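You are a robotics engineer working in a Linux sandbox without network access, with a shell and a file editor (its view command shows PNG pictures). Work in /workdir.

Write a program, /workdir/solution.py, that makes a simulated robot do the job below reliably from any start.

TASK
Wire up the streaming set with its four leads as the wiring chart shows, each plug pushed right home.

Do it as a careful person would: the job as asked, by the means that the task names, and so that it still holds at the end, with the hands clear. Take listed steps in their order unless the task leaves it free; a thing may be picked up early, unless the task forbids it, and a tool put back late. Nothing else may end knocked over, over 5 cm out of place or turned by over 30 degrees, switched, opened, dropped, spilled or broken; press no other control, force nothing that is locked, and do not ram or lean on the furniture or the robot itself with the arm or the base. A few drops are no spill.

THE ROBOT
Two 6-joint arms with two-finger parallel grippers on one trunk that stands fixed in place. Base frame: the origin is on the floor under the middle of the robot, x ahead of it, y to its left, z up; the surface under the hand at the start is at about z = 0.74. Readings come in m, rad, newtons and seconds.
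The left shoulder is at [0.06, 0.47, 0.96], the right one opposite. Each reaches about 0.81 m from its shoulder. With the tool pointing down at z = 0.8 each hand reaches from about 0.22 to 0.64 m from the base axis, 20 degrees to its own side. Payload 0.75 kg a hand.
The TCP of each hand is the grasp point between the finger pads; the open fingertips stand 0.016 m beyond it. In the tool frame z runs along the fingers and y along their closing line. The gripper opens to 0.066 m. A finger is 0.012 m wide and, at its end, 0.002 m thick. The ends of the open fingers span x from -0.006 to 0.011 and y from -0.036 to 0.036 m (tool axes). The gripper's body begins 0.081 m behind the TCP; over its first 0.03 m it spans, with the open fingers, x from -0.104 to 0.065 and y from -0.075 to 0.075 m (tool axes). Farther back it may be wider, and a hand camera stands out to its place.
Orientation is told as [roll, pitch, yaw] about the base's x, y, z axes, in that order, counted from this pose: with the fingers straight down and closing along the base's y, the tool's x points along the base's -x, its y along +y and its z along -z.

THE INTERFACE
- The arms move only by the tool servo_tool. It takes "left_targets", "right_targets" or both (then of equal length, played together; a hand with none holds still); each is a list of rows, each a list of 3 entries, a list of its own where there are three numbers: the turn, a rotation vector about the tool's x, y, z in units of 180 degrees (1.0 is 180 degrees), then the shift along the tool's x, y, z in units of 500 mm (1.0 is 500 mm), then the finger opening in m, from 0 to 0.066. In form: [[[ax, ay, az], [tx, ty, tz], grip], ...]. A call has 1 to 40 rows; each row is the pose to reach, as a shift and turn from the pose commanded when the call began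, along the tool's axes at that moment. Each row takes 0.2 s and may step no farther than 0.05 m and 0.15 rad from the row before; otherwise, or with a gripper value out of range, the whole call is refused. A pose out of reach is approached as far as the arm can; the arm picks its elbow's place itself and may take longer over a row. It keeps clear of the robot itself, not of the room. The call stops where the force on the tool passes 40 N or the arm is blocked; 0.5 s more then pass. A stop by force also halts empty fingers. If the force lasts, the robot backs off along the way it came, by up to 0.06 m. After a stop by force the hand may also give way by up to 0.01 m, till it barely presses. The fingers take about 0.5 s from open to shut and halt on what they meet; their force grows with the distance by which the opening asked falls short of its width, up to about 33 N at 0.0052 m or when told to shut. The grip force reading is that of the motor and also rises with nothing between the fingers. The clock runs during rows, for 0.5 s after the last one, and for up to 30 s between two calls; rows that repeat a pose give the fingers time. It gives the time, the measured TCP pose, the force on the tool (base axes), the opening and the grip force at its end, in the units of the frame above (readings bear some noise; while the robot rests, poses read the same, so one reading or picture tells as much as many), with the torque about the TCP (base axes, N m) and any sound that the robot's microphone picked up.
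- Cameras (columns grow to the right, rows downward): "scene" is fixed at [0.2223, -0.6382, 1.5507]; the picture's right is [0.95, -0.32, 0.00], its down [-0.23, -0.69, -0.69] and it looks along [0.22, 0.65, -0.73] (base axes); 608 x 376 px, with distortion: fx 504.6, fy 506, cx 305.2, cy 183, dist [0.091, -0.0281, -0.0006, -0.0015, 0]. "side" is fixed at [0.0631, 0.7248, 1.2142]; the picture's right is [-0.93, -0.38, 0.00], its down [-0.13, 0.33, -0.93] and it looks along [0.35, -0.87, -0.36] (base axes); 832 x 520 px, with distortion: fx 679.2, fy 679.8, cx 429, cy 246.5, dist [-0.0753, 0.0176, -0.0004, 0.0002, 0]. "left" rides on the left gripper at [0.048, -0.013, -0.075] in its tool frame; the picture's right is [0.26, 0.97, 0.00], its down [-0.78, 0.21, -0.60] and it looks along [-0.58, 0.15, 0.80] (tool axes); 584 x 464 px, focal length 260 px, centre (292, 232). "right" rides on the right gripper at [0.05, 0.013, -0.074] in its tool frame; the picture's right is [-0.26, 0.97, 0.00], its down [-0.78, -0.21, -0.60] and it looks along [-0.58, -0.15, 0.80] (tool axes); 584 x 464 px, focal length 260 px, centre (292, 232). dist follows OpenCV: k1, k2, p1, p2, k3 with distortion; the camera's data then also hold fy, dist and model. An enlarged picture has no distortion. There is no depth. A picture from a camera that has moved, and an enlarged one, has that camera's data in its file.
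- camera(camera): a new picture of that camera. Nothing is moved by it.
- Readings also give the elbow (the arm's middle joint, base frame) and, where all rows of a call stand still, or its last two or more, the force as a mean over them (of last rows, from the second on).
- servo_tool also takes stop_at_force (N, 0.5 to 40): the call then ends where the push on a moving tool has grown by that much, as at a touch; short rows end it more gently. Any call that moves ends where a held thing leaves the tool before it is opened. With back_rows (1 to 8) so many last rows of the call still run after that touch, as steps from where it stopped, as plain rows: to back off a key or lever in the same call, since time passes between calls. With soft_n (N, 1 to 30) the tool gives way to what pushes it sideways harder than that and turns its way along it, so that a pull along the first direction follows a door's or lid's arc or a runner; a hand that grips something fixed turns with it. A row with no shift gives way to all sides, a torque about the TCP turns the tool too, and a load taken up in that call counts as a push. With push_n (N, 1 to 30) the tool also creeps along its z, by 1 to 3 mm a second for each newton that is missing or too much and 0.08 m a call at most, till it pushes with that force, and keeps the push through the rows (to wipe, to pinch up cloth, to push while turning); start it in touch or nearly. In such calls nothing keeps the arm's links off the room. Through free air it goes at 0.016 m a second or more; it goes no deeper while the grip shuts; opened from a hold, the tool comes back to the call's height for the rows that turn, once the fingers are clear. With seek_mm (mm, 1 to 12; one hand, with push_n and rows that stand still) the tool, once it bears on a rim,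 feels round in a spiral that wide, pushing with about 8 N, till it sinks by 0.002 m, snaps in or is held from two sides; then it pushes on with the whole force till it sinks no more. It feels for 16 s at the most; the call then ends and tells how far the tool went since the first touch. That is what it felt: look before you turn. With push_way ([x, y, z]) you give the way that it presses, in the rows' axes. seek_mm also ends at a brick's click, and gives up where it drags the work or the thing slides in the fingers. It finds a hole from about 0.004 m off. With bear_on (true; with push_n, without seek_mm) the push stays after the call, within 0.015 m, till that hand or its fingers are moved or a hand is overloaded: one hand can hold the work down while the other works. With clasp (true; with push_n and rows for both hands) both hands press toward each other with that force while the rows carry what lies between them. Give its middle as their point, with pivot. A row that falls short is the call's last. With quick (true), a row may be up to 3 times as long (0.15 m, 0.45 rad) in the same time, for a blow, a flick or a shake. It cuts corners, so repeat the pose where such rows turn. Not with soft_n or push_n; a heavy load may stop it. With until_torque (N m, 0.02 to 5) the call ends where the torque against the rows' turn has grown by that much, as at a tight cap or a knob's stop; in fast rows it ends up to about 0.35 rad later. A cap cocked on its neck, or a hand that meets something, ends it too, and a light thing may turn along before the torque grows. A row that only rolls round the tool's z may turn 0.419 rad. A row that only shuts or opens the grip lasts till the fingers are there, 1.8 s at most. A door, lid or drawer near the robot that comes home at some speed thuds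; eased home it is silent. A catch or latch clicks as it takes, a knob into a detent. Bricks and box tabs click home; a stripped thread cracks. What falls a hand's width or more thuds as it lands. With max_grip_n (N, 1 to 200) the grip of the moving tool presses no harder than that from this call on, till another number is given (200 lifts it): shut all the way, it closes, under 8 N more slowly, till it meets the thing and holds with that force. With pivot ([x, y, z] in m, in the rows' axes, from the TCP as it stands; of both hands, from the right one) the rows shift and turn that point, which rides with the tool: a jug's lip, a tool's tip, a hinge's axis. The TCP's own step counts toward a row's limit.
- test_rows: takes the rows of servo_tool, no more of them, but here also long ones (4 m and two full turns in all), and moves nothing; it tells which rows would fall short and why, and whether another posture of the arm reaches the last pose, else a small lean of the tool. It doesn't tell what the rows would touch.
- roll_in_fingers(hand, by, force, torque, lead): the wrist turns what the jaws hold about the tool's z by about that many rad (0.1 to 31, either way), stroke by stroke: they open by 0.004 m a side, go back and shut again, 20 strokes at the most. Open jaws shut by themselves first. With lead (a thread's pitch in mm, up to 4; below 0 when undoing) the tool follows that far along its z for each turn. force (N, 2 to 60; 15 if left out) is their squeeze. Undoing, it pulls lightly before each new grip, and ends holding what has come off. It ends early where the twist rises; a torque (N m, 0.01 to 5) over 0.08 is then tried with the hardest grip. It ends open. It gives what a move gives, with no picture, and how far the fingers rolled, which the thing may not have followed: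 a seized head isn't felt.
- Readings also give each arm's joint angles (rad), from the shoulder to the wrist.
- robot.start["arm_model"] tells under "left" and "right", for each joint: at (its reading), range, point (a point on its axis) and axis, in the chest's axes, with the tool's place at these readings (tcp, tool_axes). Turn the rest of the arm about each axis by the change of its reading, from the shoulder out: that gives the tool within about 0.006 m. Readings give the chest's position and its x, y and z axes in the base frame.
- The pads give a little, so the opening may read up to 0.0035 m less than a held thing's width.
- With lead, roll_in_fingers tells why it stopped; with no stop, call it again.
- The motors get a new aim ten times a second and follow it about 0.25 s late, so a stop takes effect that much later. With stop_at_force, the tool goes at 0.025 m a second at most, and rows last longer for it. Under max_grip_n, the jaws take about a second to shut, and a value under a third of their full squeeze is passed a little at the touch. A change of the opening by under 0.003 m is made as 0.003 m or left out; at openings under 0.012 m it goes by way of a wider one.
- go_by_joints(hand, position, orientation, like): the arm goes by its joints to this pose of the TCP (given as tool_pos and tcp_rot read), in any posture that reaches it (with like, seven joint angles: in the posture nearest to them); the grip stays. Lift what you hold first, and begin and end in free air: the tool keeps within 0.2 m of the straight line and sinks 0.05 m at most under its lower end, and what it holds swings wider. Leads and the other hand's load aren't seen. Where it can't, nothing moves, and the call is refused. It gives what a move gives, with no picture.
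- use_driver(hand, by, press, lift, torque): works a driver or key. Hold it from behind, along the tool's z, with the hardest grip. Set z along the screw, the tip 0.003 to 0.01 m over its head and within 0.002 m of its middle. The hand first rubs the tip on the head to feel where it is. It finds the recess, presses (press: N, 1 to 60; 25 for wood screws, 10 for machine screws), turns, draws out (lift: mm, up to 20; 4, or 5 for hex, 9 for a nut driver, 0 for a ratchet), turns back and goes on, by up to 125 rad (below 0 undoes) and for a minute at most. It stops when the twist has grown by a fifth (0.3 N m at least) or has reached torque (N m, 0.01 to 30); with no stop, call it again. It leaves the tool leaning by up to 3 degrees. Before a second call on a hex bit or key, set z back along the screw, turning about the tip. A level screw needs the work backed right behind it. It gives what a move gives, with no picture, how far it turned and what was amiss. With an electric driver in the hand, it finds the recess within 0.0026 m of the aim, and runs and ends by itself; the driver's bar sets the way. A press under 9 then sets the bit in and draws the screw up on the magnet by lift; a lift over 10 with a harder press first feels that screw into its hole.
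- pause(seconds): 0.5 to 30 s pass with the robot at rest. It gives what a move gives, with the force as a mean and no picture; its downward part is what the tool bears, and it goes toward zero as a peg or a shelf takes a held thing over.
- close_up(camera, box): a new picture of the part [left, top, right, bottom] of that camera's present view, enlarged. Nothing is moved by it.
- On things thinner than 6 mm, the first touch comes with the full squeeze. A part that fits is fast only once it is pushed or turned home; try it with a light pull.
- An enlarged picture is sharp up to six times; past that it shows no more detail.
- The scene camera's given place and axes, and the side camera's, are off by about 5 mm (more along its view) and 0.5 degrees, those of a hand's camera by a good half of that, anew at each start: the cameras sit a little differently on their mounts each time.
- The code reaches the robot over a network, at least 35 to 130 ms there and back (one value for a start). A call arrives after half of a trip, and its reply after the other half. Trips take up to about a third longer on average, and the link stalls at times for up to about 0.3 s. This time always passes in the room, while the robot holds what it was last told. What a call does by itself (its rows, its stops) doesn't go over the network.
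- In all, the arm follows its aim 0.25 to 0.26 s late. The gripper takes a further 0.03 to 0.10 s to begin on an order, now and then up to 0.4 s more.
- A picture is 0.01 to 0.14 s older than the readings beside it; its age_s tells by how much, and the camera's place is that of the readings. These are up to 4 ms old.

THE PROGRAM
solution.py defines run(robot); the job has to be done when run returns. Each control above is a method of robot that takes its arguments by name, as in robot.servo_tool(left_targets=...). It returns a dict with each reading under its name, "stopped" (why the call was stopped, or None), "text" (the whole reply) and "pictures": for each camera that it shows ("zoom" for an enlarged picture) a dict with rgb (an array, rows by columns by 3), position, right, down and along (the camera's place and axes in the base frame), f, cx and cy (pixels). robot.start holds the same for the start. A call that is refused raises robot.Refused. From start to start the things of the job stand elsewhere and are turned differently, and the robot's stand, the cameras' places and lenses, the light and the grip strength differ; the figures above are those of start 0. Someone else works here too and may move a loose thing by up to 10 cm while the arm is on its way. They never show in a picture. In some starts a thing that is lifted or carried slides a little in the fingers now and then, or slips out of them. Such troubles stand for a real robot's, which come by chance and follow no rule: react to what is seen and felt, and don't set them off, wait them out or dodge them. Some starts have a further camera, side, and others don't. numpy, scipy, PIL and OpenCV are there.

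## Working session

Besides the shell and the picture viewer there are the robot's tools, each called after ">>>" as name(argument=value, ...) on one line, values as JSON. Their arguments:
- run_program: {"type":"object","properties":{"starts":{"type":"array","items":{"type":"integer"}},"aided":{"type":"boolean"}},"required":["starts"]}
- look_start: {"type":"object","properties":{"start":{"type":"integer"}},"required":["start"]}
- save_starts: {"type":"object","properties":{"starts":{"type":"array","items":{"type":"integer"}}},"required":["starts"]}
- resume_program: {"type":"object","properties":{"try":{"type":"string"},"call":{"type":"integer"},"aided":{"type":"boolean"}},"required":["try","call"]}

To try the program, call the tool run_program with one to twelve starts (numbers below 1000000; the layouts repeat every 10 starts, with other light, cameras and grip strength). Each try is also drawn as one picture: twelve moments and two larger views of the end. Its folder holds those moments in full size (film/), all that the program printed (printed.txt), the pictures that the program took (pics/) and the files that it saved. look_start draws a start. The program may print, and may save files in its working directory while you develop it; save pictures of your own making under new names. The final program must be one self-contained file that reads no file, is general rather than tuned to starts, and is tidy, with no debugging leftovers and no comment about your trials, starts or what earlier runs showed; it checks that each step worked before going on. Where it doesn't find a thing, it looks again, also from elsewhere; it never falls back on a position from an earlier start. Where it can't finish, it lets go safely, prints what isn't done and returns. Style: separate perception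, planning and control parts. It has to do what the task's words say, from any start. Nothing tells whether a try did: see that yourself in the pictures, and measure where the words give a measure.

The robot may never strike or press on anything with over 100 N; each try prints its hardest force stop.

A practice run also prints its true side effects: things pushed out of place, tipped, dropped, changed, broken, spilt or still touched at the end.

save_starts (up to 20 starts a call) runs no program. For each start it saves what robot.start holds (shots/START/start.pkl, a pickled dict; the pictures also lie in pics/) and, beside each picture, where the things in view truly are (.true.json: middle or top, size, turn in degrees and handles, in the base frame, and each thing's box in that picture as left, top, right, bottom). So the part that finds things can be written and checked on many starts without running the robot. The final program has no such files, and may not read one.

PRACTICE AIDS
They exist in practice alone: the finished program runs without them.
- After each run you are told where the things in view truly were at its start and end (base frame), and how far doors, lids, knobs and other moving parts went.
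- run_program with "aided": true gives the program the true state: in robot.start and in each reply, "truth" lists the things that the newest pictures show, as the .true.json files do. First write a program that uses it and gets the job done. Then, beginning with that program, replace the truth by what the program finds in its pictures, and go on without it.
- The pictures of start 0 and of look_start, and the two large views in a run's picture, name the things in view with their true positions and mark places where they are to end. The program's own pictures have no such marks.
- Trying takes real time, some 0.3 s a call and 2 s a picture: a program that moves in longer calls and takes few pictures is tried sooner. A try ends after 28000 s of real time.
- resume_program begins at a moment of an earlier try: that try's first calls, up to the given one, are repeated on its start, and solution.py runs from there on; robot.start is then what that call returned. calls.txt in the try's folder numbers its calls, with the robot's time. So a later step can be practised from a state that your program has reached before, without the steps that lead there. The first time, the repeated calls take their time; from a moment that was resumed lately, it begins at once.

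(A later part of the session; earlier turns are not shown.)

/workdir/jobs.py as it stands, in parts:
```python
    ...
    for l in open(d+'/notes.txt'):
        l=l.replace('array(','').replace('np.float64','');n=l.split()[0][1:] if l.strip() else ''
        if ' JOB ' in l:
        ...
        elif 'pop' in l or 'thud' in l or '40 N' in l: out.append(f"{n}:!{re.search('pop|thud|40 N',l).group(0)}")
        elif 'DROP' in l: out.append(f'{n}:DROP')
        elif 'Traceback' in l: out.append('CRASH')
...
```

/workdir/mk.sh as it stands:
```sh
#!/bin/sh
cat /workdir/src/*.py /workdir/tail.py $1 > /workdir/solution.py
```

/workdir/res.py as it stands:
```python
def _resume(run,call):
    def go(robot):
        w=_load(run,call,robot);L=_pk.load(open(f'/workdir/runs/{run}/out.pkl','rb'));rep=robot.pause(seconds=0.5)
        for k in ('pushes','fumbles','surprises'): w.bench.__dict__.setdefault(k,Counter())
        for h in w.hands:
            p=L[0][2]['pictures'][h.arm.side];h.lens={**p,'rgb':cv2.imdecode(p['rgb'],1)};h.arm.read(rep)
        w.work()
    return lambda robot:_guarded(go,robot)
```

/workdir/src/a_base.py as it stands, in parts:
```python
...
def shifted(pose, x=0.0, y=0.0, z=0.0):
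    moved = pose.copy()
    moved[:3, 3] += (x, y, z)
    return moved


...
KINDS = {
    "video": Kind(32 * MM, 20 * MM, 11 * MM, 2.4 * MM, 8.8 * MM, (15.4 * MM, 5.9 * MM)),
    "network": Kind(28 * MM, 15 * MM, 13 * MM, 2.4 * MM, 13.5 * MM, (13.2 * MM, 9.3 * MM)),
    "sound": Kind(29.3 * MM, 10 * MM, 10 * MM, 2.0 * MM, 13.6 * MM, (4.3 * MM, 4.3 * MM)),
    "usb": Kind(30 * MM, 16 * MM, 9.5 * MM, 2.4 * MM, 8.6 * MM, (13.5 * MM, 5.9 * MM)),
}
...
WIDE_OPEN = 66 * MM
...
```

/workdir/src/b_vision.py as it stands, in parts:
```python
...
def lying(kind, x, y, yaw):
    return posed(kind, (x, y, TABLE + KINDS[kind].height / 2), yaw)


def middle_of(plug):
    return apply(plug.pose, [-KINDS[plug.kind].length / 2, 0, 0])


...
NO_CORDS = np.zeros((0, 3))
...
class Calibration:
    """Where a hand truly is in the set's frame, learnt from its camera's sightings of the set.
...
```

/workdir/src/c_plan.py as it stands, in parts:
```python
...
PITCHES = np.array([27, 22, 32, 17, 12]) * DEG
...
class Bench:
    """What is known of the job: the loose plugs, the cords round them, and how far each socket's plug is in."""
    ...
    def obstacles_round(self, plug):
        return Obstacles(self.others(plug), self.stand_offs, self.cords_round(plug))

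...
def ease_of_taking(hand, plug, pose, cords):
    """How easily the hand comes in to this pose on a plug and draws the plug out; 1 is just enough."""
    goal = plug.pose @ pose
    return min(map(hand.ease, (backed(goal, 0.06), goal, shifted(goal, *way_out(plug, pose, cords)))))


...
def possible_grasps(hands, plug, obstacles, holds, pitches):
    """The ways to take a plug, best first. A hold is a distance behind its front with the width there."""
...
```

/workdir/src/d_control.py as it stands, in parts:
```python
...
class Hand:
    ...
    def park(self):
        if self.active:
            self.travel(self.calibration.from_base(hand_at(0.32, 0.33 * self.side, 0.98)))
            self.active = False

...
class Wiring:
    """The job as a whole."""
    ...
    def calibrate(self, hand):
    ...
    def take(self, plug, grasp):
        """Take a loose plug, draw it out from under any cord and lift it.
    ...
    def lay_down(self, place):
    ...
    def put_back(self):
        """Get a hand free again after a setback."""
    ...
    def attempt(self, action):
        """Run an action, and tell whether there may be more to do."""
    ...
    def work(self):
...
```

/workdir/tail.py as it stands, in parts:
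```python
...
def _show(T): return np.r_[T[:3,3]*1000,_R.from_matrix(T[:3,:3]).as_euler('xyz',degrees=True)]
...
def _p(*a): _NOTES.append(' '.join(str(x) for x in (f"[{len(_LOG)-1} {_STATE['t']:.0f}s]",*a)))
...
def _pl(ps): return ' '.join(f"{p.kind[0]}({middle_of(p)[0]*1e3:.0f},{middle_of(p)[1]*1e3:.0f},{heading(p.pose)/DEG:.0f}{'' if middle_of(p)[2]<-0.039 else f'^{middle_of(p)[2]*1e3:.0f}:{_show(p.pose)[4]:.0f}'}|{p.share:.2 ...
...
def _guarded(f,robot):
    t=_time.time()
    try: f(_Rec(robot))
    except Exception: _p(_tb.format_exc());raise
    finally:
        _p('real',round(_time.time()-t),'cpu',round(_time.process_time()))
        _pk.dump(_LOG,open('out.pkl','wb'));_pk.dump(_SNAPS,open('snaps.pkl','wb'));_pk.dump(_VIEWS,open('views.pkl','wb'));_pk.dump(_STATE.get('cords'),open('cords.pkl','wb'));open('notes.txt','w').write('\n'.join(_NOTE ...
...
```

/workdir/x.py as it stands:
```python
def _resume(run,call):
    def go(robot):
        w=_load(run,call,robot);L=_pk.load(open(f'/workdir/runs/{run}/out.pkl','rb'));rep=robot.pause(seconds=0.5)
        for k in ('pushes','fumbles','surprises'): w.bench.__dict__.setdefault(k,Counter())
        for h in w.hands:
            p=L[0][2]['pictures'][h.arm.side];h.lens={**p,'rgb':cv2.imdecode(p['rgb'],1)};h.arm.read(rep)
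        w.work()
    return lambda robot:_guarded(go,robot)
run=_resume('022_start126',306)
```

>>> resume_program(try="022_start126", call=306)

```text
start 126: the program crashed; ended at 315 s after 1 calls; force stops 0; side effects: none; picture: runs/024_start126/film.png
truly, at the start (base frame, m): video lead middle [0.287, 0.177, 0.743]; video plug middle [0.404, 0.218, 0.745], turned -83.0 degrees; video plug middle [0.41, 0.163, 0.745], turned -83.0 degrees; network lead middle [0.279, 0.017, 0.743]; network plug middle [0.403, 0.037, 0.746], turned -94.0 degrees; network plug middle [0.399, -0.019, 0.746], turned -94.0 degrees; sound lead middle [0.311, -0.121, 0.743]; sound plug middle [0.427, -0.073, 0.745], turned -83.0 degrees; sound plug middle [0.438, -0.129, 0.745], turned -81.0 degrees; usb lead middle [0.259, -0.155, 0.743]; usb plug middle [0.376, -0.194, 0.745], turned -117.0 degrees; usb plug middle [0.348, -0.24, 0.745], turned -121.0 degrees; game cartridge middle [0.325, 0.365, 0.748], turned -6.0 degrees; portable drive middle [0.455, 0.365, 0.748], turned 5.0 degrees
truly, at the end (base frame, m): video lead middle [0.334, 0.137, 0.757]; video plug middle [0.404, 0.218, 0.745], turned -80.0 degrees; video plug middle [0.478, 0.135, 0.788], turned -90.0 degrees; network lead middle [0.341, 0.08, 0.749]; network plug middle [0.482, 0.085, 0.786], turned -90.0 degrees; network plug middle [0.402, -0.02, 0.746], turned -113.0 degrees; sound lead middle [0.354, -0.107, 0.762]; sound plug middle [0.483, -0.062, 0.787], turned -90.0 degrees; sound plug middle [0.451, -0.199, 0.792], turned -120.0 degrees; usb lead middle [0.362, -0.149, 0.764]; usb plug middle [0.479, -0.1, 0.787], turned -89.0 degrees; usb plug middle [0.479, -0.2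, 0.786], turned -89.0 degrees; worn stick module middle [0.405, -0.39, 0.757], turned -90.0 degrees; game cartridge middle [0.325, 0.365, 0.748], turned -6.0 degrees; portable drive middle [0.455, 0.365, 0.748], turned 5.0 degrees; brown postal box right front ear middle [0.288, 0.469, 0.741], turned to -0.0 degrees (shut 90.0, open 0.0)
truly, parts that move: brown postal box right front ear turns from 90 (shut) to 0 (open) degrees: -0 at the start, -0 to -0 on the way, -0 at the end; brown postal box right side turns from 90 (shut) to 0 (open) degrees: 0 at the start, 0 to 0 on the way, 0 at the end
Traceback (most recent call last):
  File "solution.py", line 1708, in <lambda>
    return lambda robot:_guarded(go,robot)
                        ~~~~~~~~^^^^^^^^^^
  File "solution.py", line 1694, in _guarded
    try: f(_Rec(robot))
         ~^^^^^^^^^^^^^
  File "solution.py", line 1707, in go
    w.work()
    ~~~~~~^^
  File "solution.py", line 1596, in work
    while self.patience > 0 and self.attempt(self.step):
                                ~~~~~~~~~~~~^^^^^^^^^^^
  File "solution.py", line 1589, in attempt
    return action()
  File "solution.py", line 1647, in w
    r=f(*a,**k)
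  File "solution.py", line 1557, in step
    self.put_back()
    ~~~~~~~~~~~~~^^
  File "solution.py", line 1647, in w
    r=f(*a,**k)
  File "solution.py", line 1472, in put_back
    hold.put_backs += 1
    ^^^^^^^^^^^^^^
AttributeError: 'Hold' object has no attribute 'put_backs'
```

```bash
cd /workdir; sed -i "s/^        for h in w.hands:/        if w.hold: w.hold.__dict__.setdefault('put_backs',0)\n        for h in w.hands:/" res.py; (cat res.py; echo "run=_resume('022_start126',306)") > x.py; ./mk.sh x.py
```

```text
(no output)
```

>>> resume_program(try="022_start126", call=306)

```text
start 126: the program ran to its end; ended at 511 s after 199 calls; force stops 0; side effects: none; picture: runs/025_start126/film.png
truly, at the start (base frame, m): video lead middle [0.287, 0.177, 0.743]; video plug middle [0.404, 0.218, 0.745], turned -83.0 degrees; video plug middle [0.41, 0.163, 0.745], turned -83.0 degrees; network lead middle [0.279, 0.017, 0.743]; network plug middle [0.403, 0.037, 0.746], turned -94.0 degrees; network plug middle [0.399, -0.019, 0.746], turned -94.0 degrees; sound lead middle [0.311, -0.121, 0.743]; sound plug middle [0.427, -0.073, 0.745], turned -83.0 degrees; sound plug middle [0.438, -0.129, 0.745], turned -81.0 degrees; usb lead middle [0.259, -0.155, 0.743]; usb plug middle [0.376, -0.194, 0.745], turned -117.0 degrees; usb plug middle [0.348, -0.24, 0.745], turned -121.0 degrees; game cartridge middle [0.325, 0.365, 0.748], turned -6.0 degrees; portable drive middle [0.455, 0.365, 0.748], turned 5.0 degrees
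truly, at the end (base frame, m): video lead middle [0.373, 0.076, 0.768]; video plug middle [0.478, 0.016, 0.787], turned -90.0 degrees; video plug middle [0.478, 0.135, 0.788], turned -89.0 degrees; network lead middle [0.381, -0.037, 0.763]; network plug middle [0.482, 0.085, 0.786], turned -90.0 degrees; network plug middle [0.482, -0.16, 0.788], turned -90.0 degrees; sound lead middle [0.369, -0.147, 0.767]; sound plug middle [0.483, -0.062, 0.787], turned -90.0 degrees; sound plug middle [0.483, -0.238, 0.787], turned -90.0 degrees; usb lead middle [0.363, -0.149, 0.763]; usb plug middle [0.479, -0.1, 0.787], turned -89.0 degrees; usb plug middle [0.479, -0.2, 0.786], turned -90.0 degrees; game cartridge middle [0.325, 0.365, 0.748], turned -6.0 degrees; worn stick module middle [0.405, -0.39, 0.757], turned -90.0 degrees; portable drive middle [0.455, 0.365, 0.748], turned 5.0 degrees; brown postal box right front ear middle [0.288, 0.469, 0.741], turned to -0.0 degrees (shut 90.0, open 0.0)
truly, parts that move: brown postal box right front ear turns from 90 (shut) to 0 (open) degrees: -0 at the start, -0 to -0 on the way, -0 at the end; brown postal box right side turns from 90 (shut) to 0 (open) degrees: 0 at the start, 0 to 0 on the way, 0 at the end; brown postal box right back ear turns from 90 (shut) to 0 (open) degrees: 0 at the start, 0 to 0 on the way, 0 at the end
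All eight plugs are home.
```

```bash
cd /workdir; python jobs.py 025; grep -E 'JOB|plugs .*s\(|grip|cords' runs/025*/notes.txt | sed -e 's/array(//g; s/np.float64//g; s/  */ /g' | cut -c1-170 | head -50
```

```text
025_start126 6:n(-93,6,-25)R21/27>coNET 50:s(-39,-175,-27^-7:-19)R15/-0>MOVE[-61,-228] 54:v(-91,243,9)L23/27>caIN 92:s(-47,-166,-21^-11:-32)R53/27>MOVE[-61,-228] out26 110:s(-74,-226,-23)R22/27>coLINE again 173:NONE 198:NONE
[3 317s] grip 0.012 0.0119 0.0 [ -55. -173.6 42.4 0.5 -27.1 -0.4]
[6 320s] plugs n(-93,6,-25|1.00) s(-39,-175,-27^-7:-19|0.91)
[6 320s] JOB ('computer NET', 'right', [-21.3, -27. ]), 29, 'n(-93,6,-25|1.00)') cpu 0.1
[11 325s] cords 9207
[15 331s] grip 0.0 0.0142 26.1 [-99.4 7.2 -28.9 0.1 -26.9 -23.5]
[46 358s] grip 0.0259 0.0257 0.1 [ -19.1 -136.4 11.8 -0.5 -25.1 0.6]
[50 360s] JOB (('MOVE', [ -60.8, -228.4, -41.8, 0. , 0. , -13.5])), 'right', [-14.7, 0. ]), 24, 's(-39,-175,-27^-7:-19|0.74)') cpu 0.5
[52 363s] plugs s(-48,-165,-21^-13:-32|0.96)
[54 365s] plugs s(-47,-166,-21^-11:-32|1.00)
[54 365s] JOB ('capture IN', 'left', [-23.3, -27. ]), 34, 'v(-91,243,9|0.14)') cpu 0.0
[60 372s] cords 8466
[64 377s] grip 0.0 0.0188 25.4 [-94.3 240.8 -29.9 -0.1 -26.8 21.3]
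[88 401s] grip 0.0308 0.031 0.1 [-22.6 40. 11.8 0.6 -27.8 -0.3]
[92 404s] JOB (('MOVE', [ -60.6, -227.7, -41.8, 0. , 0. , -10.4])), 'right', [-52.6, -27. ]), 19, 's(-47,-166,-21^-11:-32|0.81)') cpu 0.5
[95 411s] plugs s(-48,-165,-21^-13:-32|0.94)
[97 414s] plugs s(-44,-167,-21^-8:-33|0.81)
[98 414s] cords 4094
[102 420s] grip 0.0 0.0026 25.9 [ -85.7 -149.4 -17.9 0.4 -58. -21.3]
[107 430s] grip 0.0146 0.0145 0.0 [-112.6 -216.5 -27.5 0.2 -26.7 -9.9]
[110 433s] plugs s(-74,-226,-23|1.00)
[110 433s] JOB ('computer LINE', 'right', [-21.9, -27. ]), 24, 's(-74,-226,-23|1.00)') cpu 0.0
[112 435s] plugs s(-74,-226,-23|0.99)
[114 437s] plugs s(-73,-226,-23|1.00)
[115 437s] cords 4162
[119 442s] grip 0.0 0.0086 25.9 [ -79.1 -223.6 -29.2 0.2 -27. -23.1]
[149 468s] grip 0.0206 0.0205 0.0 [ -20.1 -214.5 14. -0.8 -27.8 1.6]
[158 477s] grip 0.0 0.0086 25.7 [ -25.1 -213.9 8.5 -0.1 -26.9 0.1]
[169 486s] grip 0.0209 0.0208 0.0 [ -21.1 -214.6 8.9 -0.1 -27.5 0.4]
[173 489s] JOB None cpu 0.0
[198 508s] JOB None cpu 0.0
```

```bash
cd /workdir; cat > tangle.py <<'E'
# dev only: a wrong first guess of the set's place, and a prelude that tangles the leads
def _tangle(robot):
    r=np.random.default_rng(int(abs(np.array(robot.start['arm_model']['left']['at']).sum()+np.array(robot.start['pictures']['left']['rgb']).mean())*1e4))
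    d=np.array([r.uniform(-.035,.035),r.uniform(-.13,.13),r.uniform(-.015,.015)]);_p('SHIFT',d*1e3)
    Calibration.AHEAD=shifted(Calibration.AHEAD,*d);fb=Calibration.from_base
    Calibration.from_base=lambda c,pose:fb(c,shifted(pose,*d) if len(c.sightings)<4 else pose)
    w=Wiring(robot);n=0
    for _ in range(20):
        if n>=5: break
        try:
            raw=[h for h in w.hands if len(h.calibration.sightings)<3]
            if w.hold: w.put_back();continue
            if raw: w.calibrate(raw[0]);continue
            if not w.bench.loose: break
            p=w.bench.loose[r.integers(len(w.bench.loose))];k=KINDS[p.kind]
            for g in possible_grasps(w.hands,p,w.bench.obstacles_round(p),[(k.length/2,k.width)],PITCHES):
                for _ in range(20):
                    y=np.clip(middle_of(p)[1]+r.choice([-1,1])*r.uniform(.03,.11),-.28,.27)
                    place=lying(p.kind,r.uniform(-.14,-.045),y,r.uniform(-.6,.6))
                    if ease_of_taking(g.hand,p._replace(pose=place),g.pose,NO_CORDS)>1: break
                else: continue
                w.take(p,g);_p('TANGLE',_pl([p]),_show(place));w.lay_down(shifted(place,z=.009));n+=1
                break
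        except (Setback,Surprise) as e: _p('prelude',repr(e))
    while w.hold: w.attempt(w.put_back)
    for h in w.hands: h.arm.grip=WIDE_OPEN;h.park()
    w.bench=Bench();_p('TANGLED');w.work()
def run(robot): _guarded(_tangle,robot)
E
sed -i "s/        elif 'DROP' in l/        elif 'TANGLED' in l: out=[f'{n}:TANGLED']\n        elif 'DROP' in l/" jobs.py; ./mk.sh tangle.py
```

```text
(no output)
```

>>> run_program(starts=[140,141,142,143,144,145,146,147,148,149])

```text
start 140: the program ran to its end; ended at 662 s after 552 calls; force stops 0; side effects: none; picture: runs/026_start140/film.png
truly, at the start (base frame, m): video lead middle [0.271, 0.126, 0.743]; video plug middle [0.389, 0.165, 0.745], turned -85.0 degrees; video plug middle [0.394, 0.109, 0.745], turned -85.0 degrees; network lead middle [0.326, 0.031, 0.743]; network plug middle [0.452, 0.03, 0.746], turned -104.0 degrees; network plug middle [0.438, -0.025, 0.746], turned -104.0 degrees; sound lead middle [0.303, -0.119, 0.745]; sound plug middle [0.408, -0.071, 0.745], turned -84.0 degrees; sound plug middle [0.436, -0.112, 0.745], turned -79.0 degrees; usb lead middle [0.299, -0.157, 0.743]; usb plug middle [0.424, -0.178, 0.745], turned -108.0 degrees; usb plug middle [0.396, -0.226, 0.745], turned -110.0 degrees; worn stick module middle [0.405, -0.39, 0.757], turned -90.0 degrees; game cartridge middle [0.325, 0.365, 0.748], turned -6.0 degrees; portable drive middle [0.455, 0.365, 0.748], turned 5.0 degrees; new stick module middle [0.439, -0.52, 0.775], turned -89.0 degrees
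truly, at the end (base frame, m): video lead middle [0.373, 0.077, 0.767]; video plug middle [0.478, 0.016, 0.787], turned -90.0 degrees; video plug middle [0.478, 0.135, 0.787], turned -90.0 degrees; network lead middle [0.379, -0.039, 0.765]; network plug middle [0.482, 0.085, 0.787], turned -90.0 degrees; network plug middle [0.482, -0.16, 0.787], turned -90.0 degrees; sound lead middle [0.384, -0.155, 0.77]; sound plug middle [0.483, -0.238, 0.787], turned -90.0 degrees; sound plug middle [0.483, -0.062, 0.787], turned -90.0 degrees; usb lead middle [0.372, -0.147, 0.765]; usb plug middle [0.479, -0.2, 0.787], turned -92.0 degrees; usb plug middle [0.479, -0.1, 0.787], turned -90.0 degrees; game cartridge middle [0.325, 0.365, 0.748], turned -6.0 degrees; worn stick module middle [0.405, -0.39, 0.757], turned -90.0 degrees; portable drive middle [0.455, 0.365, 0.748], turned 5.0 degrees; new stick module middle [0.439, -0.52, 0.775], turned -89.0 degrees
truly, parts that move: brown postal box right side turns from 90 (shut) to 0 (open) degrees: 0 at the start, 0 to 0 on the way, 0 at the end; brown postal box right back ear turns from 90 (shut) to 0 (open) degrees: 0 at the start, 0 to 0 on the way, 0 at the end; brown postal box right front ear turns from 90 (shut) to 0 (open) degrees: -0 at the start, -0 to -0 on the way, -0 at the end
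Setback: the sound plug sits badly in the fingers.
All eight plugs are home.

start 141: the program ran to its end; ended at 474 s after 474 calls; force stops 0; side effects: none; picture: runs/026_start141/film.png
truly, at the start (base frame, m): video lead middle [0.27, 0.018, 0.743]; video plug middle [0.379, 0.077, 0.745], turned -75.0 degrees; video plug middle [0.394, 0.023, 0.745], turned -75.0 degrees; network lead middle [0.268, -0.067, 0.743]; network plug middle [0.387, -0.027, 0.746], turned -84.0 degrees; network plug middle [0.393, -0.083, 0.746], turned -84.0 degrees; sound lead middle [0.326, -0.29, 0.743]; sound plug middle [0.408, -0.194, 0.745], turned -53.0 degrees; sound plug middle [0.442, -0.239, 0.745], turned -53.0 degrees; usb lead middle [0.326, -0.406, 0.743]; usb plug middle [0.427, -0.336, 0.745], turned -68.0 degrees; usb plug middle [0.448, -0.388, 0.745], turned -68.0 degrees; game cartridge middle [0.325, 0.265, 0.748], turned -6.0 degrees; worn stick module middle [0.405, -0.49, 0.757], turned -90.0 degrees; portable drive middle [0.455, 0.265, 0.748], turned 5.0 degrees; left lock ring middle [0.439, -0.62, 0.774], turned -90.0 degrees
truly, at the end (base frame, m): video lead middle [0.363, -0.024, 0.766]; video plug middle [0.478, 0.036, 0.787], turned -92.0 degrees; video plug middle [0.478, -0.084, 0.787], turned -90.0 degrees; network lead middle [0.378, -0.138, 0.769]; network plug middle [0.482, -0.015, 0.787], turned -90.0 degrees; network plug middle [0.482, -0.26, 0.788], turned -90.0 degrees; sound lead middle [0.369, -0.249, 0.765]; sound plug middle [0.483, -0.162, 0.787], turned -90.0 degrees; sound plug middle [0.483, -0.338, 0.787], turned -90.0 degrees; usb lead middle [0.363, -0.249, 0.766]; usb plug middle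 [0.479, -0.2, 0.788], turned -90.0 degrees; usb plug middle [0.48, -0.3, 0.787], turned -90.0 degrees; brown postal box right front ear middle [0.288, 0.369, 0.741], turned to -0.0 degrees (shut 90.0, open 0.0); game cartridge middle [0.325, 0.265, 0.748], turned -6.0 degrees; brown postal box right side middle [0.378, 0.369, 0.741], turned to 0.0 degrees (shut 90.0, open 0.0); brown postal box front wall middle [0.29, 0.48, 0.741], turned to -0.0 degrees (shut 90.0, open 0.0)
truly, parts that move: brown postal box right side turns from 90 (shut) to 0 (open) degrees: 0 at the start, 0 to 0 on the way, 0 at the end; brown postal box right back ear turns from 90 (shut) to 0 (open) degrees: 0 at the start, 0 to 0 on the way, 0 at the end; brown postal box right front ear turns from 90 (shut) to 0 (open) degrees: -0 at the start, -0 to -0 on the way, -0 at the end; brown postal box front wall turns from 90 (shut) to 0 (open) degrees: -0 at the start, -0 to -0 on the way, -0 at the end
All eight plugs are home.

start 142: the program ran to its end; ended at 7478 s after 5482 calls; force stops 10, the hardest at 49 N; side effects: none; picture: runs/026_start142/film.png
truly, at the start (base frame, m): video lead middle [0.314, 0.286, 0.743]; video plug middle [0.436, 0.306, 0.745], turned -94.0 degrees; video plug middle [0.432, 0.25, 0.745], turned -94.0 degrees; network lead middle [0.294, 0.12, 0.743]; network plug middle [0.419, 0.113, 0.746], turned -106.0 degrees; network plug middle [0.404, 0.059, 0.746], turned -106.0 degrees; sound lead middle [0.269, -0.06, 0.743]; sound plug middle [0.39, -0.024, 0.745], turned -87.0 degrees; sound plug middle [0.394, -0.08, 0.745], turned -87.0 degrees; usb lead middle [0.269, -0.182, 0.743]; usb plug middle [0.385, -0.139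, 0.745], turned -83.0 degrees; usb plug middle [0.392, -0.195, 0.745], turned -83.0 degrees; worn stick module middle [0.405, -0.34, 0.757], turned -90.0 degrees; new stick module middle [0.439, -0.47, 0.775], turned -89.0 degrees; gamepad faceplate middle [0.445, -0.49, 0.776], turned -90.0 degrees
truly, at the end (base frame, m): video lead middle [0.251, 0.254, 0.745]; video plug middle [0.366, 0.241, 0.757], turned -105.0 degrees; video plug middle [0.374, 0.253, 0.745], turned -85.0 degrees; network lead middle [0.401, 0.013, 0.766]; network plug middle [0.482, -0.11, 0.787], turned -90.0 degrees; network plug middle [0.482, 0.135, 0.787], turned -89.0 degrees; sound lead middle [0.421, -0.139, 0.782]; sound plug middle [0.481, -0.012, 0.787], turned -89.0 degrees; sound plug middle [0.483, -0.188, 0.787], turned -90.0 degrees; usb lead middle [0.402, -0.154, 0.768]; usb plug middle [0.478, -0.054, 0.786], turned 102.0 degrees; usb plug middle [0.48, -0.15, 0.787], turned 90.0 degrees; worn stick module middle [0.405, -0.34, 0.757], turned -90.0 degrees; game cartridge middle [0.325, 0.415, 0.748], turned -6.0 degrees; new stick module middle [0.439, -0.47, 0.775], turned -89.0 degrees; gamepad faceplate middle [0.445, -0.49, 0.776], turned -90.0 degrees
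truly, parts that move: brown postal box right front ear turns from 90 (shut) to 0 (open) degrees: -0 at the start, -0 to -0 on the way, -0 at the end; brown postal box right side turns from 90 (shut) to 0 (open) degrees: 0 at the start, 0 to 0 on the way, 0 at the end; brown postal box right back ear turns from 90 (shut) to 0 (open) degrees: 0 at the start, 0 to 0 on the way, 0 at the end
Setback: the fingers did not get round the usb plug.
Setback: the fingers did not get round the usb plug.
Setback: the fingers did not close on the network plug alone.
Setback: the force on the tool passed its limit at 49 N (the readings are from after the stop).
Setback: the force on the tool passed its limit at 44 N (the readings are from after the stop).
Setback: the force on the tool passed its limit at 46 N (the readings are from after the stop).
Setback: the force on the tool passed its limit at 42 N (the readings are from after the stop).
Setback: the force on the tool passed its limit at 40 N (the readings are from after the stop).
Setback: the force on the tool passed its limit at 40 N (the readings are from after the stop).
Setback: the force on the tool passed its limit at 40 N (the readings are from after the stop).
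Setback: the force on the tool passed its limit at 40 N (the readings are from after the stop).
Setback: the force on the tool passed its limit at 40 N (the readings are from after the stop).
Setback: the force on the tool passed its limit at 40 N (the readings are from after the stop).
Setback: the fingers did not get round the usb plug.
Setback: the sound plug is not seen between the fingers.
Setback: the fingers did not get round the sound plug.
Setback: the fingers did not get round the sound plug.
Setback: the fingers did not get round the sound plug.
Not plugged home: console VIDEO, capture IN, capture SOUND, capture USB.

start 143: the program ran to its end; ended at 10240 s after 7049 calls; force stops 0; side effects: none; picture: runs/026_start143/film.png
truly, at the start (base frame, m): video lead middle [0.285, 0.107, 0.743]; video plug middle [0.403, 0.141, 0.745], turned -87.0 degrees; video plug middle [0.406, 0.085, 0.745], turned -87.0 degrees; network lead middle [0.287, 0.008, 0.743]; network plug middle [0.408, 0.032, 0.746], turned -87.0 degrees; network plug middle [0.411, -0.022, 0.746], turned -96.0 degrees; sound lead middle [0.29, -0.088, 0.743]; sound plug middle [0.413, -0.074, 0.745], turned -94.0 degrees; sound plug middle [0.411, -0.13, 0.745], turned -98.0 degrees; usb lead middle [0.317, -0.221, 0.743]; usb plug middle [0.438, -0.246, 0.745], turned -115.0 degrees; usb plug middle [0.415, -0.297, 0.745], turned -115.0 degrees; game cartridge middle [0.325, 0.365, 0.748], turned -6.0 degrees; portable drive middle [0.455, 0.365, 0.748], turned 5.0 degrees; brown postal box right front ear middle [0.288, 0.469, 0.741], turned to -0.0 degrees (shut 90.0, open 0.0); brown postal box right side middle [0.378, 0.469, 0.741], turned to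 0.0 degrees (shut 90.0, open 0.0)
truly, at the end (base frame, m): video lead middle [0.372, 0.075, 0.769]; video plug middle [0.478, 0.016, 0.787], turned -90.0 degrees; video plug middle [0.478, 0.134, 0.788], turned -89.0 degrees; network lead middle [0.379, -0.037, 0.766]; network plug middle [0.482, 0.085, 0.787], turned -90.0 degrees; network plug middle [0.482, -0.16, 0.788], turned -90.0 degrees; sound lead middle [0.369, -0.151, 0.765]; sound plug middle [0.483, -0.062, 0.787], turned -90.0 degrees; sound plug middle [0.482, -0.238, 0.787], turned -90.0 degrees; usb lead middle [0.292, -0.186, 0.744]; usb plug middle [0.401, -0.235, 0.745], turned -121.0 degrees; usb plug middle [0.402, -0.228, 0.754], turned -100.0 degrees; game cartridge middle [0.325, 0.365, 0.748], turned -6.0 degrees; worn stick module middle [0.405, -0.39, 0.757], turned -90.0 degrees; portable drive middle [0.455, 0.365, 0.748], turned 5.0 degrees; brown postal box right front ear middle [0.288, 0.469, 0.741], turned to -0.0 degrees (shut 90.0, open 0.0)
truly, parts that move: brown postal box right front ear turns from 90 (shut) to 0 (open) degrees: -0 at the start, -0 to -0 on the way, -0 at the end; brown postal box right side turns from 90 (shut) to 0 (open) degrees: 0 at the start, 0 to 0 on the way, 0 at the end; brown postal box right back ear turns from 90 (shut) to 0 (open) degrees: 0 at the start, 0 to 0 on the way, 0 at the end
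Setback: the fingers did not get round the sound plug.
Not plugged home: capture USB, computer USB.

start 144: the program ran to its end; ended at 1647 s after 1463 calls; force stops 0; side effects: none; picture: runs/026_start144/film.png
truly, at the start (base frame, m): video lead middle [0.281, 0.234, 0.743]; video plug middle [0.404, 0.222, 0.745], turned -109.0 degrees; video plug middle [0.386, 0.169, 0.745], turned -109.0 degrees; network lead middle [0.281, -0.017, 0.743]; network plug middle [0.402, 0.017, 0.746], turned -87.0 degrees; network plug middle [0.405, -0.039, 0.746], turned -87.0 degrees; sound lead middle [0.308, -0.094, 0.743]; sound plug middle [0.443, -0.076, 0.745], turned -92.0 degrees; sound plug middle [0.417, -0.118, 0.745], turned -82.0 degrees; usb lead middle [0.296, -0.154, 0.743]; usb plug middle [0.408, -0.169, 0.745], turned -115.0 degrees; usb plug middle [0.407, -0.223, 0.745], turned -111.0 degrees; game cartridge middle [0.325, 0.365, 0.748], turned -6.0 degrees; portable drive middle [0.455, 0.365, 0.748], turned 5.0 degrees; worn stick module middle [0.405, -0.39, 0.757], turned -90.0 degrees; brown postal box right side middle [0.378, 0.469, 0.741], turned to 0.0 degrees (shut 90.0, open 0.0)
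truly, at the end (base frame, m): video lead middle [0.363, 0.075, 0.765]; video plug middle [0.478, 0.135, 0.787], turned -90.0 degrees; video plug middle [0.478, 0.016, 0.787], turned -90.0 degrees; network lead middle [0.379, -0.038, 0.77]; network plug middle [0.482, -0.16, 0.787], turned 90.0 degrees; network plug middle [0.482, 0.085, 0.787], turned 90.0 degrees; sound lead middle [0.369, -0.148, 0.765]; sound plug middle [0.483, -0.062, 0.787], turned -90.0 degrees; sound plug middle [0.483, -0.238, 0.787], turned -90.0 degrees; usb lead middle [0.364, -0.154, 0.764]; usb plug middle [0.48, -0.1, 0.787], turned -90.0 degrees; usb plug middle [0.479, -0.2, 0.788], turned -90.0 degrees; game cartridge middle [0.325, 0.365, 0.748], turned -6.0 degrees; worn stick module middle [0.405, -0.39, 0.757], turned -90.0 degrees; portable drive middle [0.455, 0.365, 0.748], turned 5.0 degrees; brown postal box right side middle [0.378, 0.469, 0.741], turned to 0.0 degrees (shut 90.0, open 0.0)
truly, parts that move: brown postal box right side turns from 90 (shut) to 0 (open) degrees: 0 at the start, 0 to 0 on the way, 0 at the end; brown postal box right back ear turns from 90 (shut) to 0 (open) degrees: 0 at the start, 0 to 0 on the way, 0 at the end; brown postal box right front ear turns from 90 (shut) to 0 (open) degrees: -0 at the start, -0 to -0 on the way, -0 at the end
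Setback: the fingers did not get round the usb plug.
All eight plugs are home.

start 145: the program ran to its end; ended at 2586 s after 2120 calls; force stops 0; side effects: none; picture: runs/026_start145/film.png
truly, at the start (base frame, m): video lead middle [0.324, 0.169, 0.743]; video plug middle [0.434, 0.226, 0.745], turned -75.0 degrees; video plug middle [0.448, 0.172, 0.745], turned -75.0 degrees; network lead middle [0.288, 0.027, 0.743]; network plug middle [0.403, 0.078, 0.746], turned -79.0 degrees; network plug middle [0.414, 0.023, 0.746], turned -79.0 degrees; sound lead middle [0.301, -0.195, 0.743]; sound plug middle [0.4, -0.117, 0.745], turned -64.0 degrees; sound plug middle [0.424, -0.167, 0.745], turned -64.0 degrees; usb lead middle [0.299, -0.311, 0.743]; usb plug middle [0.407, -0.251, 0.745], turned -74.0 degrees; usb plug middle [0.422, -0.305, 0.745], turned -74.0 degrees; game cartridge middle [0.325, 0.365, 0.748], turned -6.0 degrees; portable drive middle [0.455, 0.365, 0.748], turned 5.0 degrees; worn stick module middle [0.405, -0.39, 0.757], turned -90.0 degrees; brown postal box right front ear middle [0.288, 0.469, 0.741], turned to -0.0 degrees (shut 90.0, open 0.0)
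truly, at the end (base frame, m): video lead middle [0.373, 0.081, 0.765]; video plug middle [0.478, 0.016, 0.787], turned -90.0 degrees; video plug middle [0.478, 0.135, 0.787], turned -90.0 degrees; network lead middle [0.391, -0.038, 0.776]; network plug middle [0.482, -0.16, 0.787], turned -91.0 degrees; network plug middle [0.482, 0.085, 0.787], turned -90.0 degrees; sound lead middle [0.385, -0.152, 0.766]; sound plug middle [0.483, -0.238, 0.787], turned -91.0 degrees; sound plug middle [0.483, -0.062, 0.787], turned -89.0 degrees; usb lead middle [0.363, -0.148, 0.765]; usb plug middle [0.479, -0.1, 0.787], turned -90.0 degrees; usb plug middle [0.479, -0.2, 0.787], turned -90.0 degrees; game cartridge middle [0.325, 0.365, 0.748], turned -6.0 degrees; worn stick module middle [0.405, -0.39, 0.757], turned -90.0 degrees; portable drive middle [0.455, 0.365, 0.748], turned 5.0 degrees; brown postal box right side middle [0.378, 0.469, 0.741], turned to 0.0 degrees (shut 90.0, open 0.0)
truly, parts that move: brown postal box right front ear turns from 90 (shut) to 0 (open) degrees: -0 at the start, -0 to -0 on the way, -0 at the end; brown postal box right side turns from 90 (shut) to 0 (open) degrees: 0 at the start, 0 to 0 on the way, 0 at the end; brown postal box right back ear turns from 90 (shut) to 0 (open) degrees: 0 at the start, 0 to 0 on the way, 0 at the end
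Setback: the fingers did not get round the video plug.
All eight plugs are home.

start 146: the program ran to its end; ended at 563 s after 577 calls; force stops 0; side effects: none; picture: runs/026_start146/film.png
truly, at the start (base frame, m): video lead middle [0.287, 0.177, 0.743]; video plug middle [0.404, 0.218, 0.745], turned -83.0 degrees; video plug middle [0.41, 0.163, 0.745], turned -83.0 degrees; network lead middle [0.279, 0.017, 0.743]; network plug middle [0.403, 0.037, 0.746], turned -94.0 degrees; network plug middle [0.399, -0.019, 0.746], turned -94.0 degrees; sound lead middle [0.311, -0.121, 0.743]; sound plug middle [0.427, -0.073, 0.745], turned -83.0 degrees; sound plug middle [0.438, -0.129, 0.745], turned -81.0 degrees; usb lead middle [0.259, -0.155, 0.743]; usb plug middle [0.376, -0.194, 0.745], turned -117.0 degrees; usb plug middle [0.348, -0.24, 0.745], turned -121.0 degrees; worn stick module middle [0.405, -0.39, 0.757], turned -90.0 degrees; game cartridge middle [0.325, 0.365, 0.748], turned -6.0 degrees
truly, at the end (base frame, m): video lead middle [0.362, 0.075, 0.766]; video plug middle [0.478, 0.136, 0.787], turned -91.0 degrees; video plug middle [0.478, 0.016, 0.787], turned -90.0 degrees; network lead middle [0.379, -0.041, 0.767]; network plug middle [0.482, 0.085, 0.788], turned -90.0 degrees; network plug middle [0.482, -0.16, 0.787], turned -90.0 degrees; sound lead middle [0.378, -0.154, 0.761]; sound plug middle [0.483, -0.062, 0.787], turned -90.0 degrees; sound plug middle [0.483, -0.238, 0.787], turned -90.0 degrees; usb lead middle [0.363, -0.156, 0.767]; usb plug middle [0.479, -0.1, 0.787], turned -89.0 degrees; usb plug middle [0.479, -0.2, 0.788], turned -90.0 degrees; game cartridge middle [0.325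, 0.365, 0.748], turned -6.0 degrees; worn stick module middle [0.405, -0.39, 0.757], turned -90.0 degrees; portable drive middle [0.455, 0.365, 0.748], turned 5.0 degrees; brown postal box right front ear middle [0.288, 0.469, 0.741], turned to -0.0 degrees (shut 90.0, open 0.0)
truly, parts that move: brown postal box right front ear turns from 90 (shut) to 0 (open) degrees: -0 at the start, -0 to -0 on the way, -0 at the end; brown postal box right side turns from 90 (shut) to 0 (open) degrees: 0 at the start, 0 to 0 on the way, 0 at the end; brown postal box right back ear turns from 90 (shut) to 0 (open) degrees: 0 at the start, 0 to 0 on the way, 0 at the end
All eight plugs are home.

start 147: the program ran to its end; ended at 915 s after 827 calls; force stops 0; side effects: none; picture: runs/026_start147/film.png
truly, at the start (base frame, m): video lead middle [0.3, 0.189, 0.743]; video plug middle [0.423, 0.205, 0.745], turned -96.0 degrees; video plug middle [0.417, 0.149, 0.745], turned -96.0 degrees; network lead middle [0.272, -0.042, 0.743]; network plug middle [0.359, 0.048, 0.746], turned -57.0 degrees; network plug middle [0.39, 0.0, 0.746], turned -57.0 degrees; sound lead middle [0.318, -0.152, 0.743]; sound plug middle [0.422, -0.082, 0.745], turned -69.0 degrees; sound plug middle [0.442, -0.135, 0.745], turned -69.0 degrees; usb lead middle [0.304, -0.295, 0.743]; usb plug middle [0.412, -0.235, 0.745], turned -74.0 degrees; usb plug middle [0.427, -0.288, 0.745], turned -74.0 degrees; game cartridge middle [0.325, 0.365, 0.748], turned -6.0 degrees; portable drive middle [0.455, 0.365, 0.748], turned 5.0 degrees; worn stick module middle [0.405, -0.39, 0.757], turned -90.0 degrees
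truly, at the end (base frame, m): video lead middle [0.362, 0.074, 0.766]; video plug middle [0.478, 0.135, 0.788], turned -90.0 degrees; video plug middle [0.478, 0.016, 0.787], turned -90.0 degrees; network lead middle [0.379, -0.038, 0.766]; network plug middle [0.482, 0.085, 0.787], turned -90.0 degrees; network plug middle [0.482, -0.16, 0.788], turned -90.0 degrees; sound lead middle [0.384, -0.147, 0.768]; sound plug middle [0.482, -0.238, 0.787], turned -90.0 degrees; sound plug middle [0.483, -0.062, 0.787], turned -89.0 degrees; usb lead middle [0.375, -0.158, 0.761]; usb plug middle [0.479, -0.1, 0.788], turned -90.0 degrees; usb plug middle [0.479, -0.2, 0.787], turned -90.0 degrees; game cartridge middle [0.325, 0.365, 0.748], turned -6.0 degrees; worn stick module middle [0.405, -0.39, 0.757], turned -90.0 degrees; portable drive middle [0.455, 0.365, 0.748], turned 5.0 degrees; brown postal box right front ear middle [0.288, 0.469, 0.741], turned to -0.0 degrees (shut 90.0, open 0.0)
truly, parts that move: brown postal box right front ear turns from 90 (shut) to 0 (open) degrees: -0 at the start, -0 to -0 on the way, -0 at the end; brown postal box right side turns from 90 (shut) to 0 (open) degrees: 0 at the start, 0 to 0 on the way, 0 at the end; brown postal box right back ear turns from 90 (shut) to 0 (open) degrees: 0 at the start, 0 to 0 on the way, 0 at the end
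All eight plugs are home.

start 148: the program ran to its end; ended at 2029 s after 1663 calls; force stops 1, the hardest at 40 N; side effects: none; picture: runs/026_start148/film.png
truly, at the start (base frame, m): video lead middle [0.303, 0.165, 0.743]; video plug middle [0.424, 0.193, 0.745], turned -90.0 degrees; video plug middle [0.424, 0.137, 0.745], turned -90.0 degrees; network lead middle [0.301, 0.045, 0.743]; network plug middle [0.415, 0.096, 0.746], turned -78.0 degrees; network plug middle [0.427, 0.041, 0.746], turned -79.0 degrees; sound lead middle [0.276, -0.034, 0.745]; sound plug middle [0.401, -0.065, 0.745], turned 82.0 degrees; sound plug middle [0.364, -0.098, 0.746], turned 44.0 degrees; usb lead middle [0.296, -0.202, 0.743]; usb plug middle [0.42, -0.198, 0.745], turned -101.0 degrees; usb plug middle [0.409, -0.252, 0.745], turned -101.0 degrees; worn stick module middle [0.405, -0.39, 0.757], turned -90.0 degrees; new stick module middle [0.439, -0.52, 0.775], turned -89.0 degrees; gamepad faceplate middle [0.445, -0.54, 0.776], turned -90.0 degrees; game cartridge middle [0.325, 0.365, 0.748], turned -6.0 degrees
truly, at the end (base frame, m): video lead middle [0.309, 0.174, 0.745]; video plug middle [0.424, 0.193, 0.745], turned -90.0 degrees; video plug middle [0.429, 0.196, 0.756], turned -73.0 degrees; network lead middle [0.379, -0.038, 0.767]; network plug middle [0.482, 0.085, 0.787], turned -90.0 degrees; network plug middle [0.482, -0.16, 0.787], turned -90.0 degrees; sound lead middle [0.384, -0.154, 0.769]; sound plug middle [0.483, -0.062, 0.787], turned 91.0 degrees; sound plug middle [0.483, -0.238, 0.787], turned 90.0 degrees; usb lead middle [0.372, -0.146, 0.765]; usb plug middle [0.479, -0.2, 0.787], turned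 -91.0 degrees; usb plug middle [0.479, -0.1, 0.787], turned -90.0 degrees; game cartridge middle [0.325, 0.365, 0.748], turned -6.0 degrees; worn stick module middle [0.405, -0.39, 0.757], turned -90.0 degrees; portable drive middle [0.455, 0.365, 0.748], turned 5.0 degrees; brown postal box right front ear middle [0.288, 0.469, 0.741], turned to -0.0 degrees (shut 90.0, open 0.0)
truly, parts that move: brown postal box right side turns from 90 (shut) to 0 (open) degrees: 0 at the start, 0 to 0 on the way, 0 at the end; brown postal box right back ear turns from 90 (shut) to 0 (open) degrees: 0 at the start, 0 to 0 on the way, 0 at the end; brown postal box right front ear turns from 90 (shut) to 0 (open) degrees: -0 at the start, -0 to -0 on the way, -0 at the end
Not plugged home: console VIDEO, capture IN.

start 149: the program ran to its end; ended at 2098 s after 1806 calls; force stops 0; side effects: none; picture: runs/026_start149/film.png
truly, at the start (base frame, m): video lead middle [0.32, 0.106, 0.744]; video plug middle [0.441, 0.159, 0.745], turned -75.0 degrees; video plug middle [0.432, 0.108, 0.745], turned -70.0 degrees; network lead middle [0.3, 0.04, 0.744]; network plug middle [0.42, 0.046, 0.746], turned -101.0 degrees; network plug middle [0.421, 0.003, 0.746], turned -96.0 degrees; sound lead middle [0.291, -0.067, 0.743]; sound plug middle [0.417, -0.06, 0.745], turned -100.0 degrees; sound plug middle [0.408, -0.116, 0.745], turned -100.0 degrees; usb lead middle [0.311, -0.223, 0.743]; usb plug middle [0.431, -0.253, 0.745], turned -117.0 degrees; usb plug middle [0.405, -0.303, 0.745], turned -117.0 degrees; worn stick module middle [0.405, -0.39, 0.757], turned -90.0 degrees; game cartridge middle [0.325, 0.365, 0.748], turned -6.0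 degrees; new stick module middle [0.439, -0.52, 0.775], turned -89.0 degrees; gamepad faceplate middle [0.445, -0.54, 0.776], turned -90.0 degrees
truly, at the end (base frame, m): video lead middle [0.376, 0.059, 0.768]; video plug middle [0.478, 0.016, 0.787], turned -90.0 degrees; video plug middle [0.478, 0.135, 0.787], turned -89.0 degrees; network lead middle [0.379, -0.029, 0.769]; network plug middle [0.482, 0.085, 0.787], turned -90.0 degrees; network plug middle [0.482, -0.16, 0.787], turned -91.0 degrees; sound lead middle [0.369, -0.15, 0.765]; sound plug middle [0.483, -0.062, 0.787], turned -90.0 degrees; sound plug middle [0.483, -0.238, 0.787], turned -90.0 degrees; usb lead middle [0.3, -0.188, 0.744]; usb plug middle [0.419, -0.186, 0.745], turned -90.0 degrees; usb plug middle [0.42, -0.187, 0.754], turned -82.0 degrees; worn stick module middle [0.405, -0.39, 0.757], turned -90.0 degrees; portable drive middle [0.455, 0.365, 0.748], turned 5.0 degrees; new stick module middle [0.439, -0.52, 0.775], turned -89.0 degrees; brown postal box right back ear middle [0.466, 0.47, 0.741], turned to 0.0 degrees (shut 90.0, open 0.0)
truly, parts that move: brown postal box right side turns from 90 (shut) to 0 (open) degrees: 0 at the start, 0 to 0 on the way, 0 at the end; brown postal box right back ear turns from 90 (shut) to 0 (open) degrees: 0 at the start, 0 to 0 on the way, 0 at the end; brown postal box front wall turns from 90 (shut) to 0 (open) degrees: -0 at the start, -0 to -0 on the way, -0 at the end; brown postal box right front ear turns from 90 (shut) to 0 (open) degrees: -0 at the start, -0 to -0 on the way, -0 at the end; brown postal box wall top turns from 90 (shut) to 0 (open) degrees: -0 at the start, -0 to -0 on the way, -0 at the end
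Setback: the fingers did not get round the sound plug.
Not plugged home: capture USB, computer USB.
```

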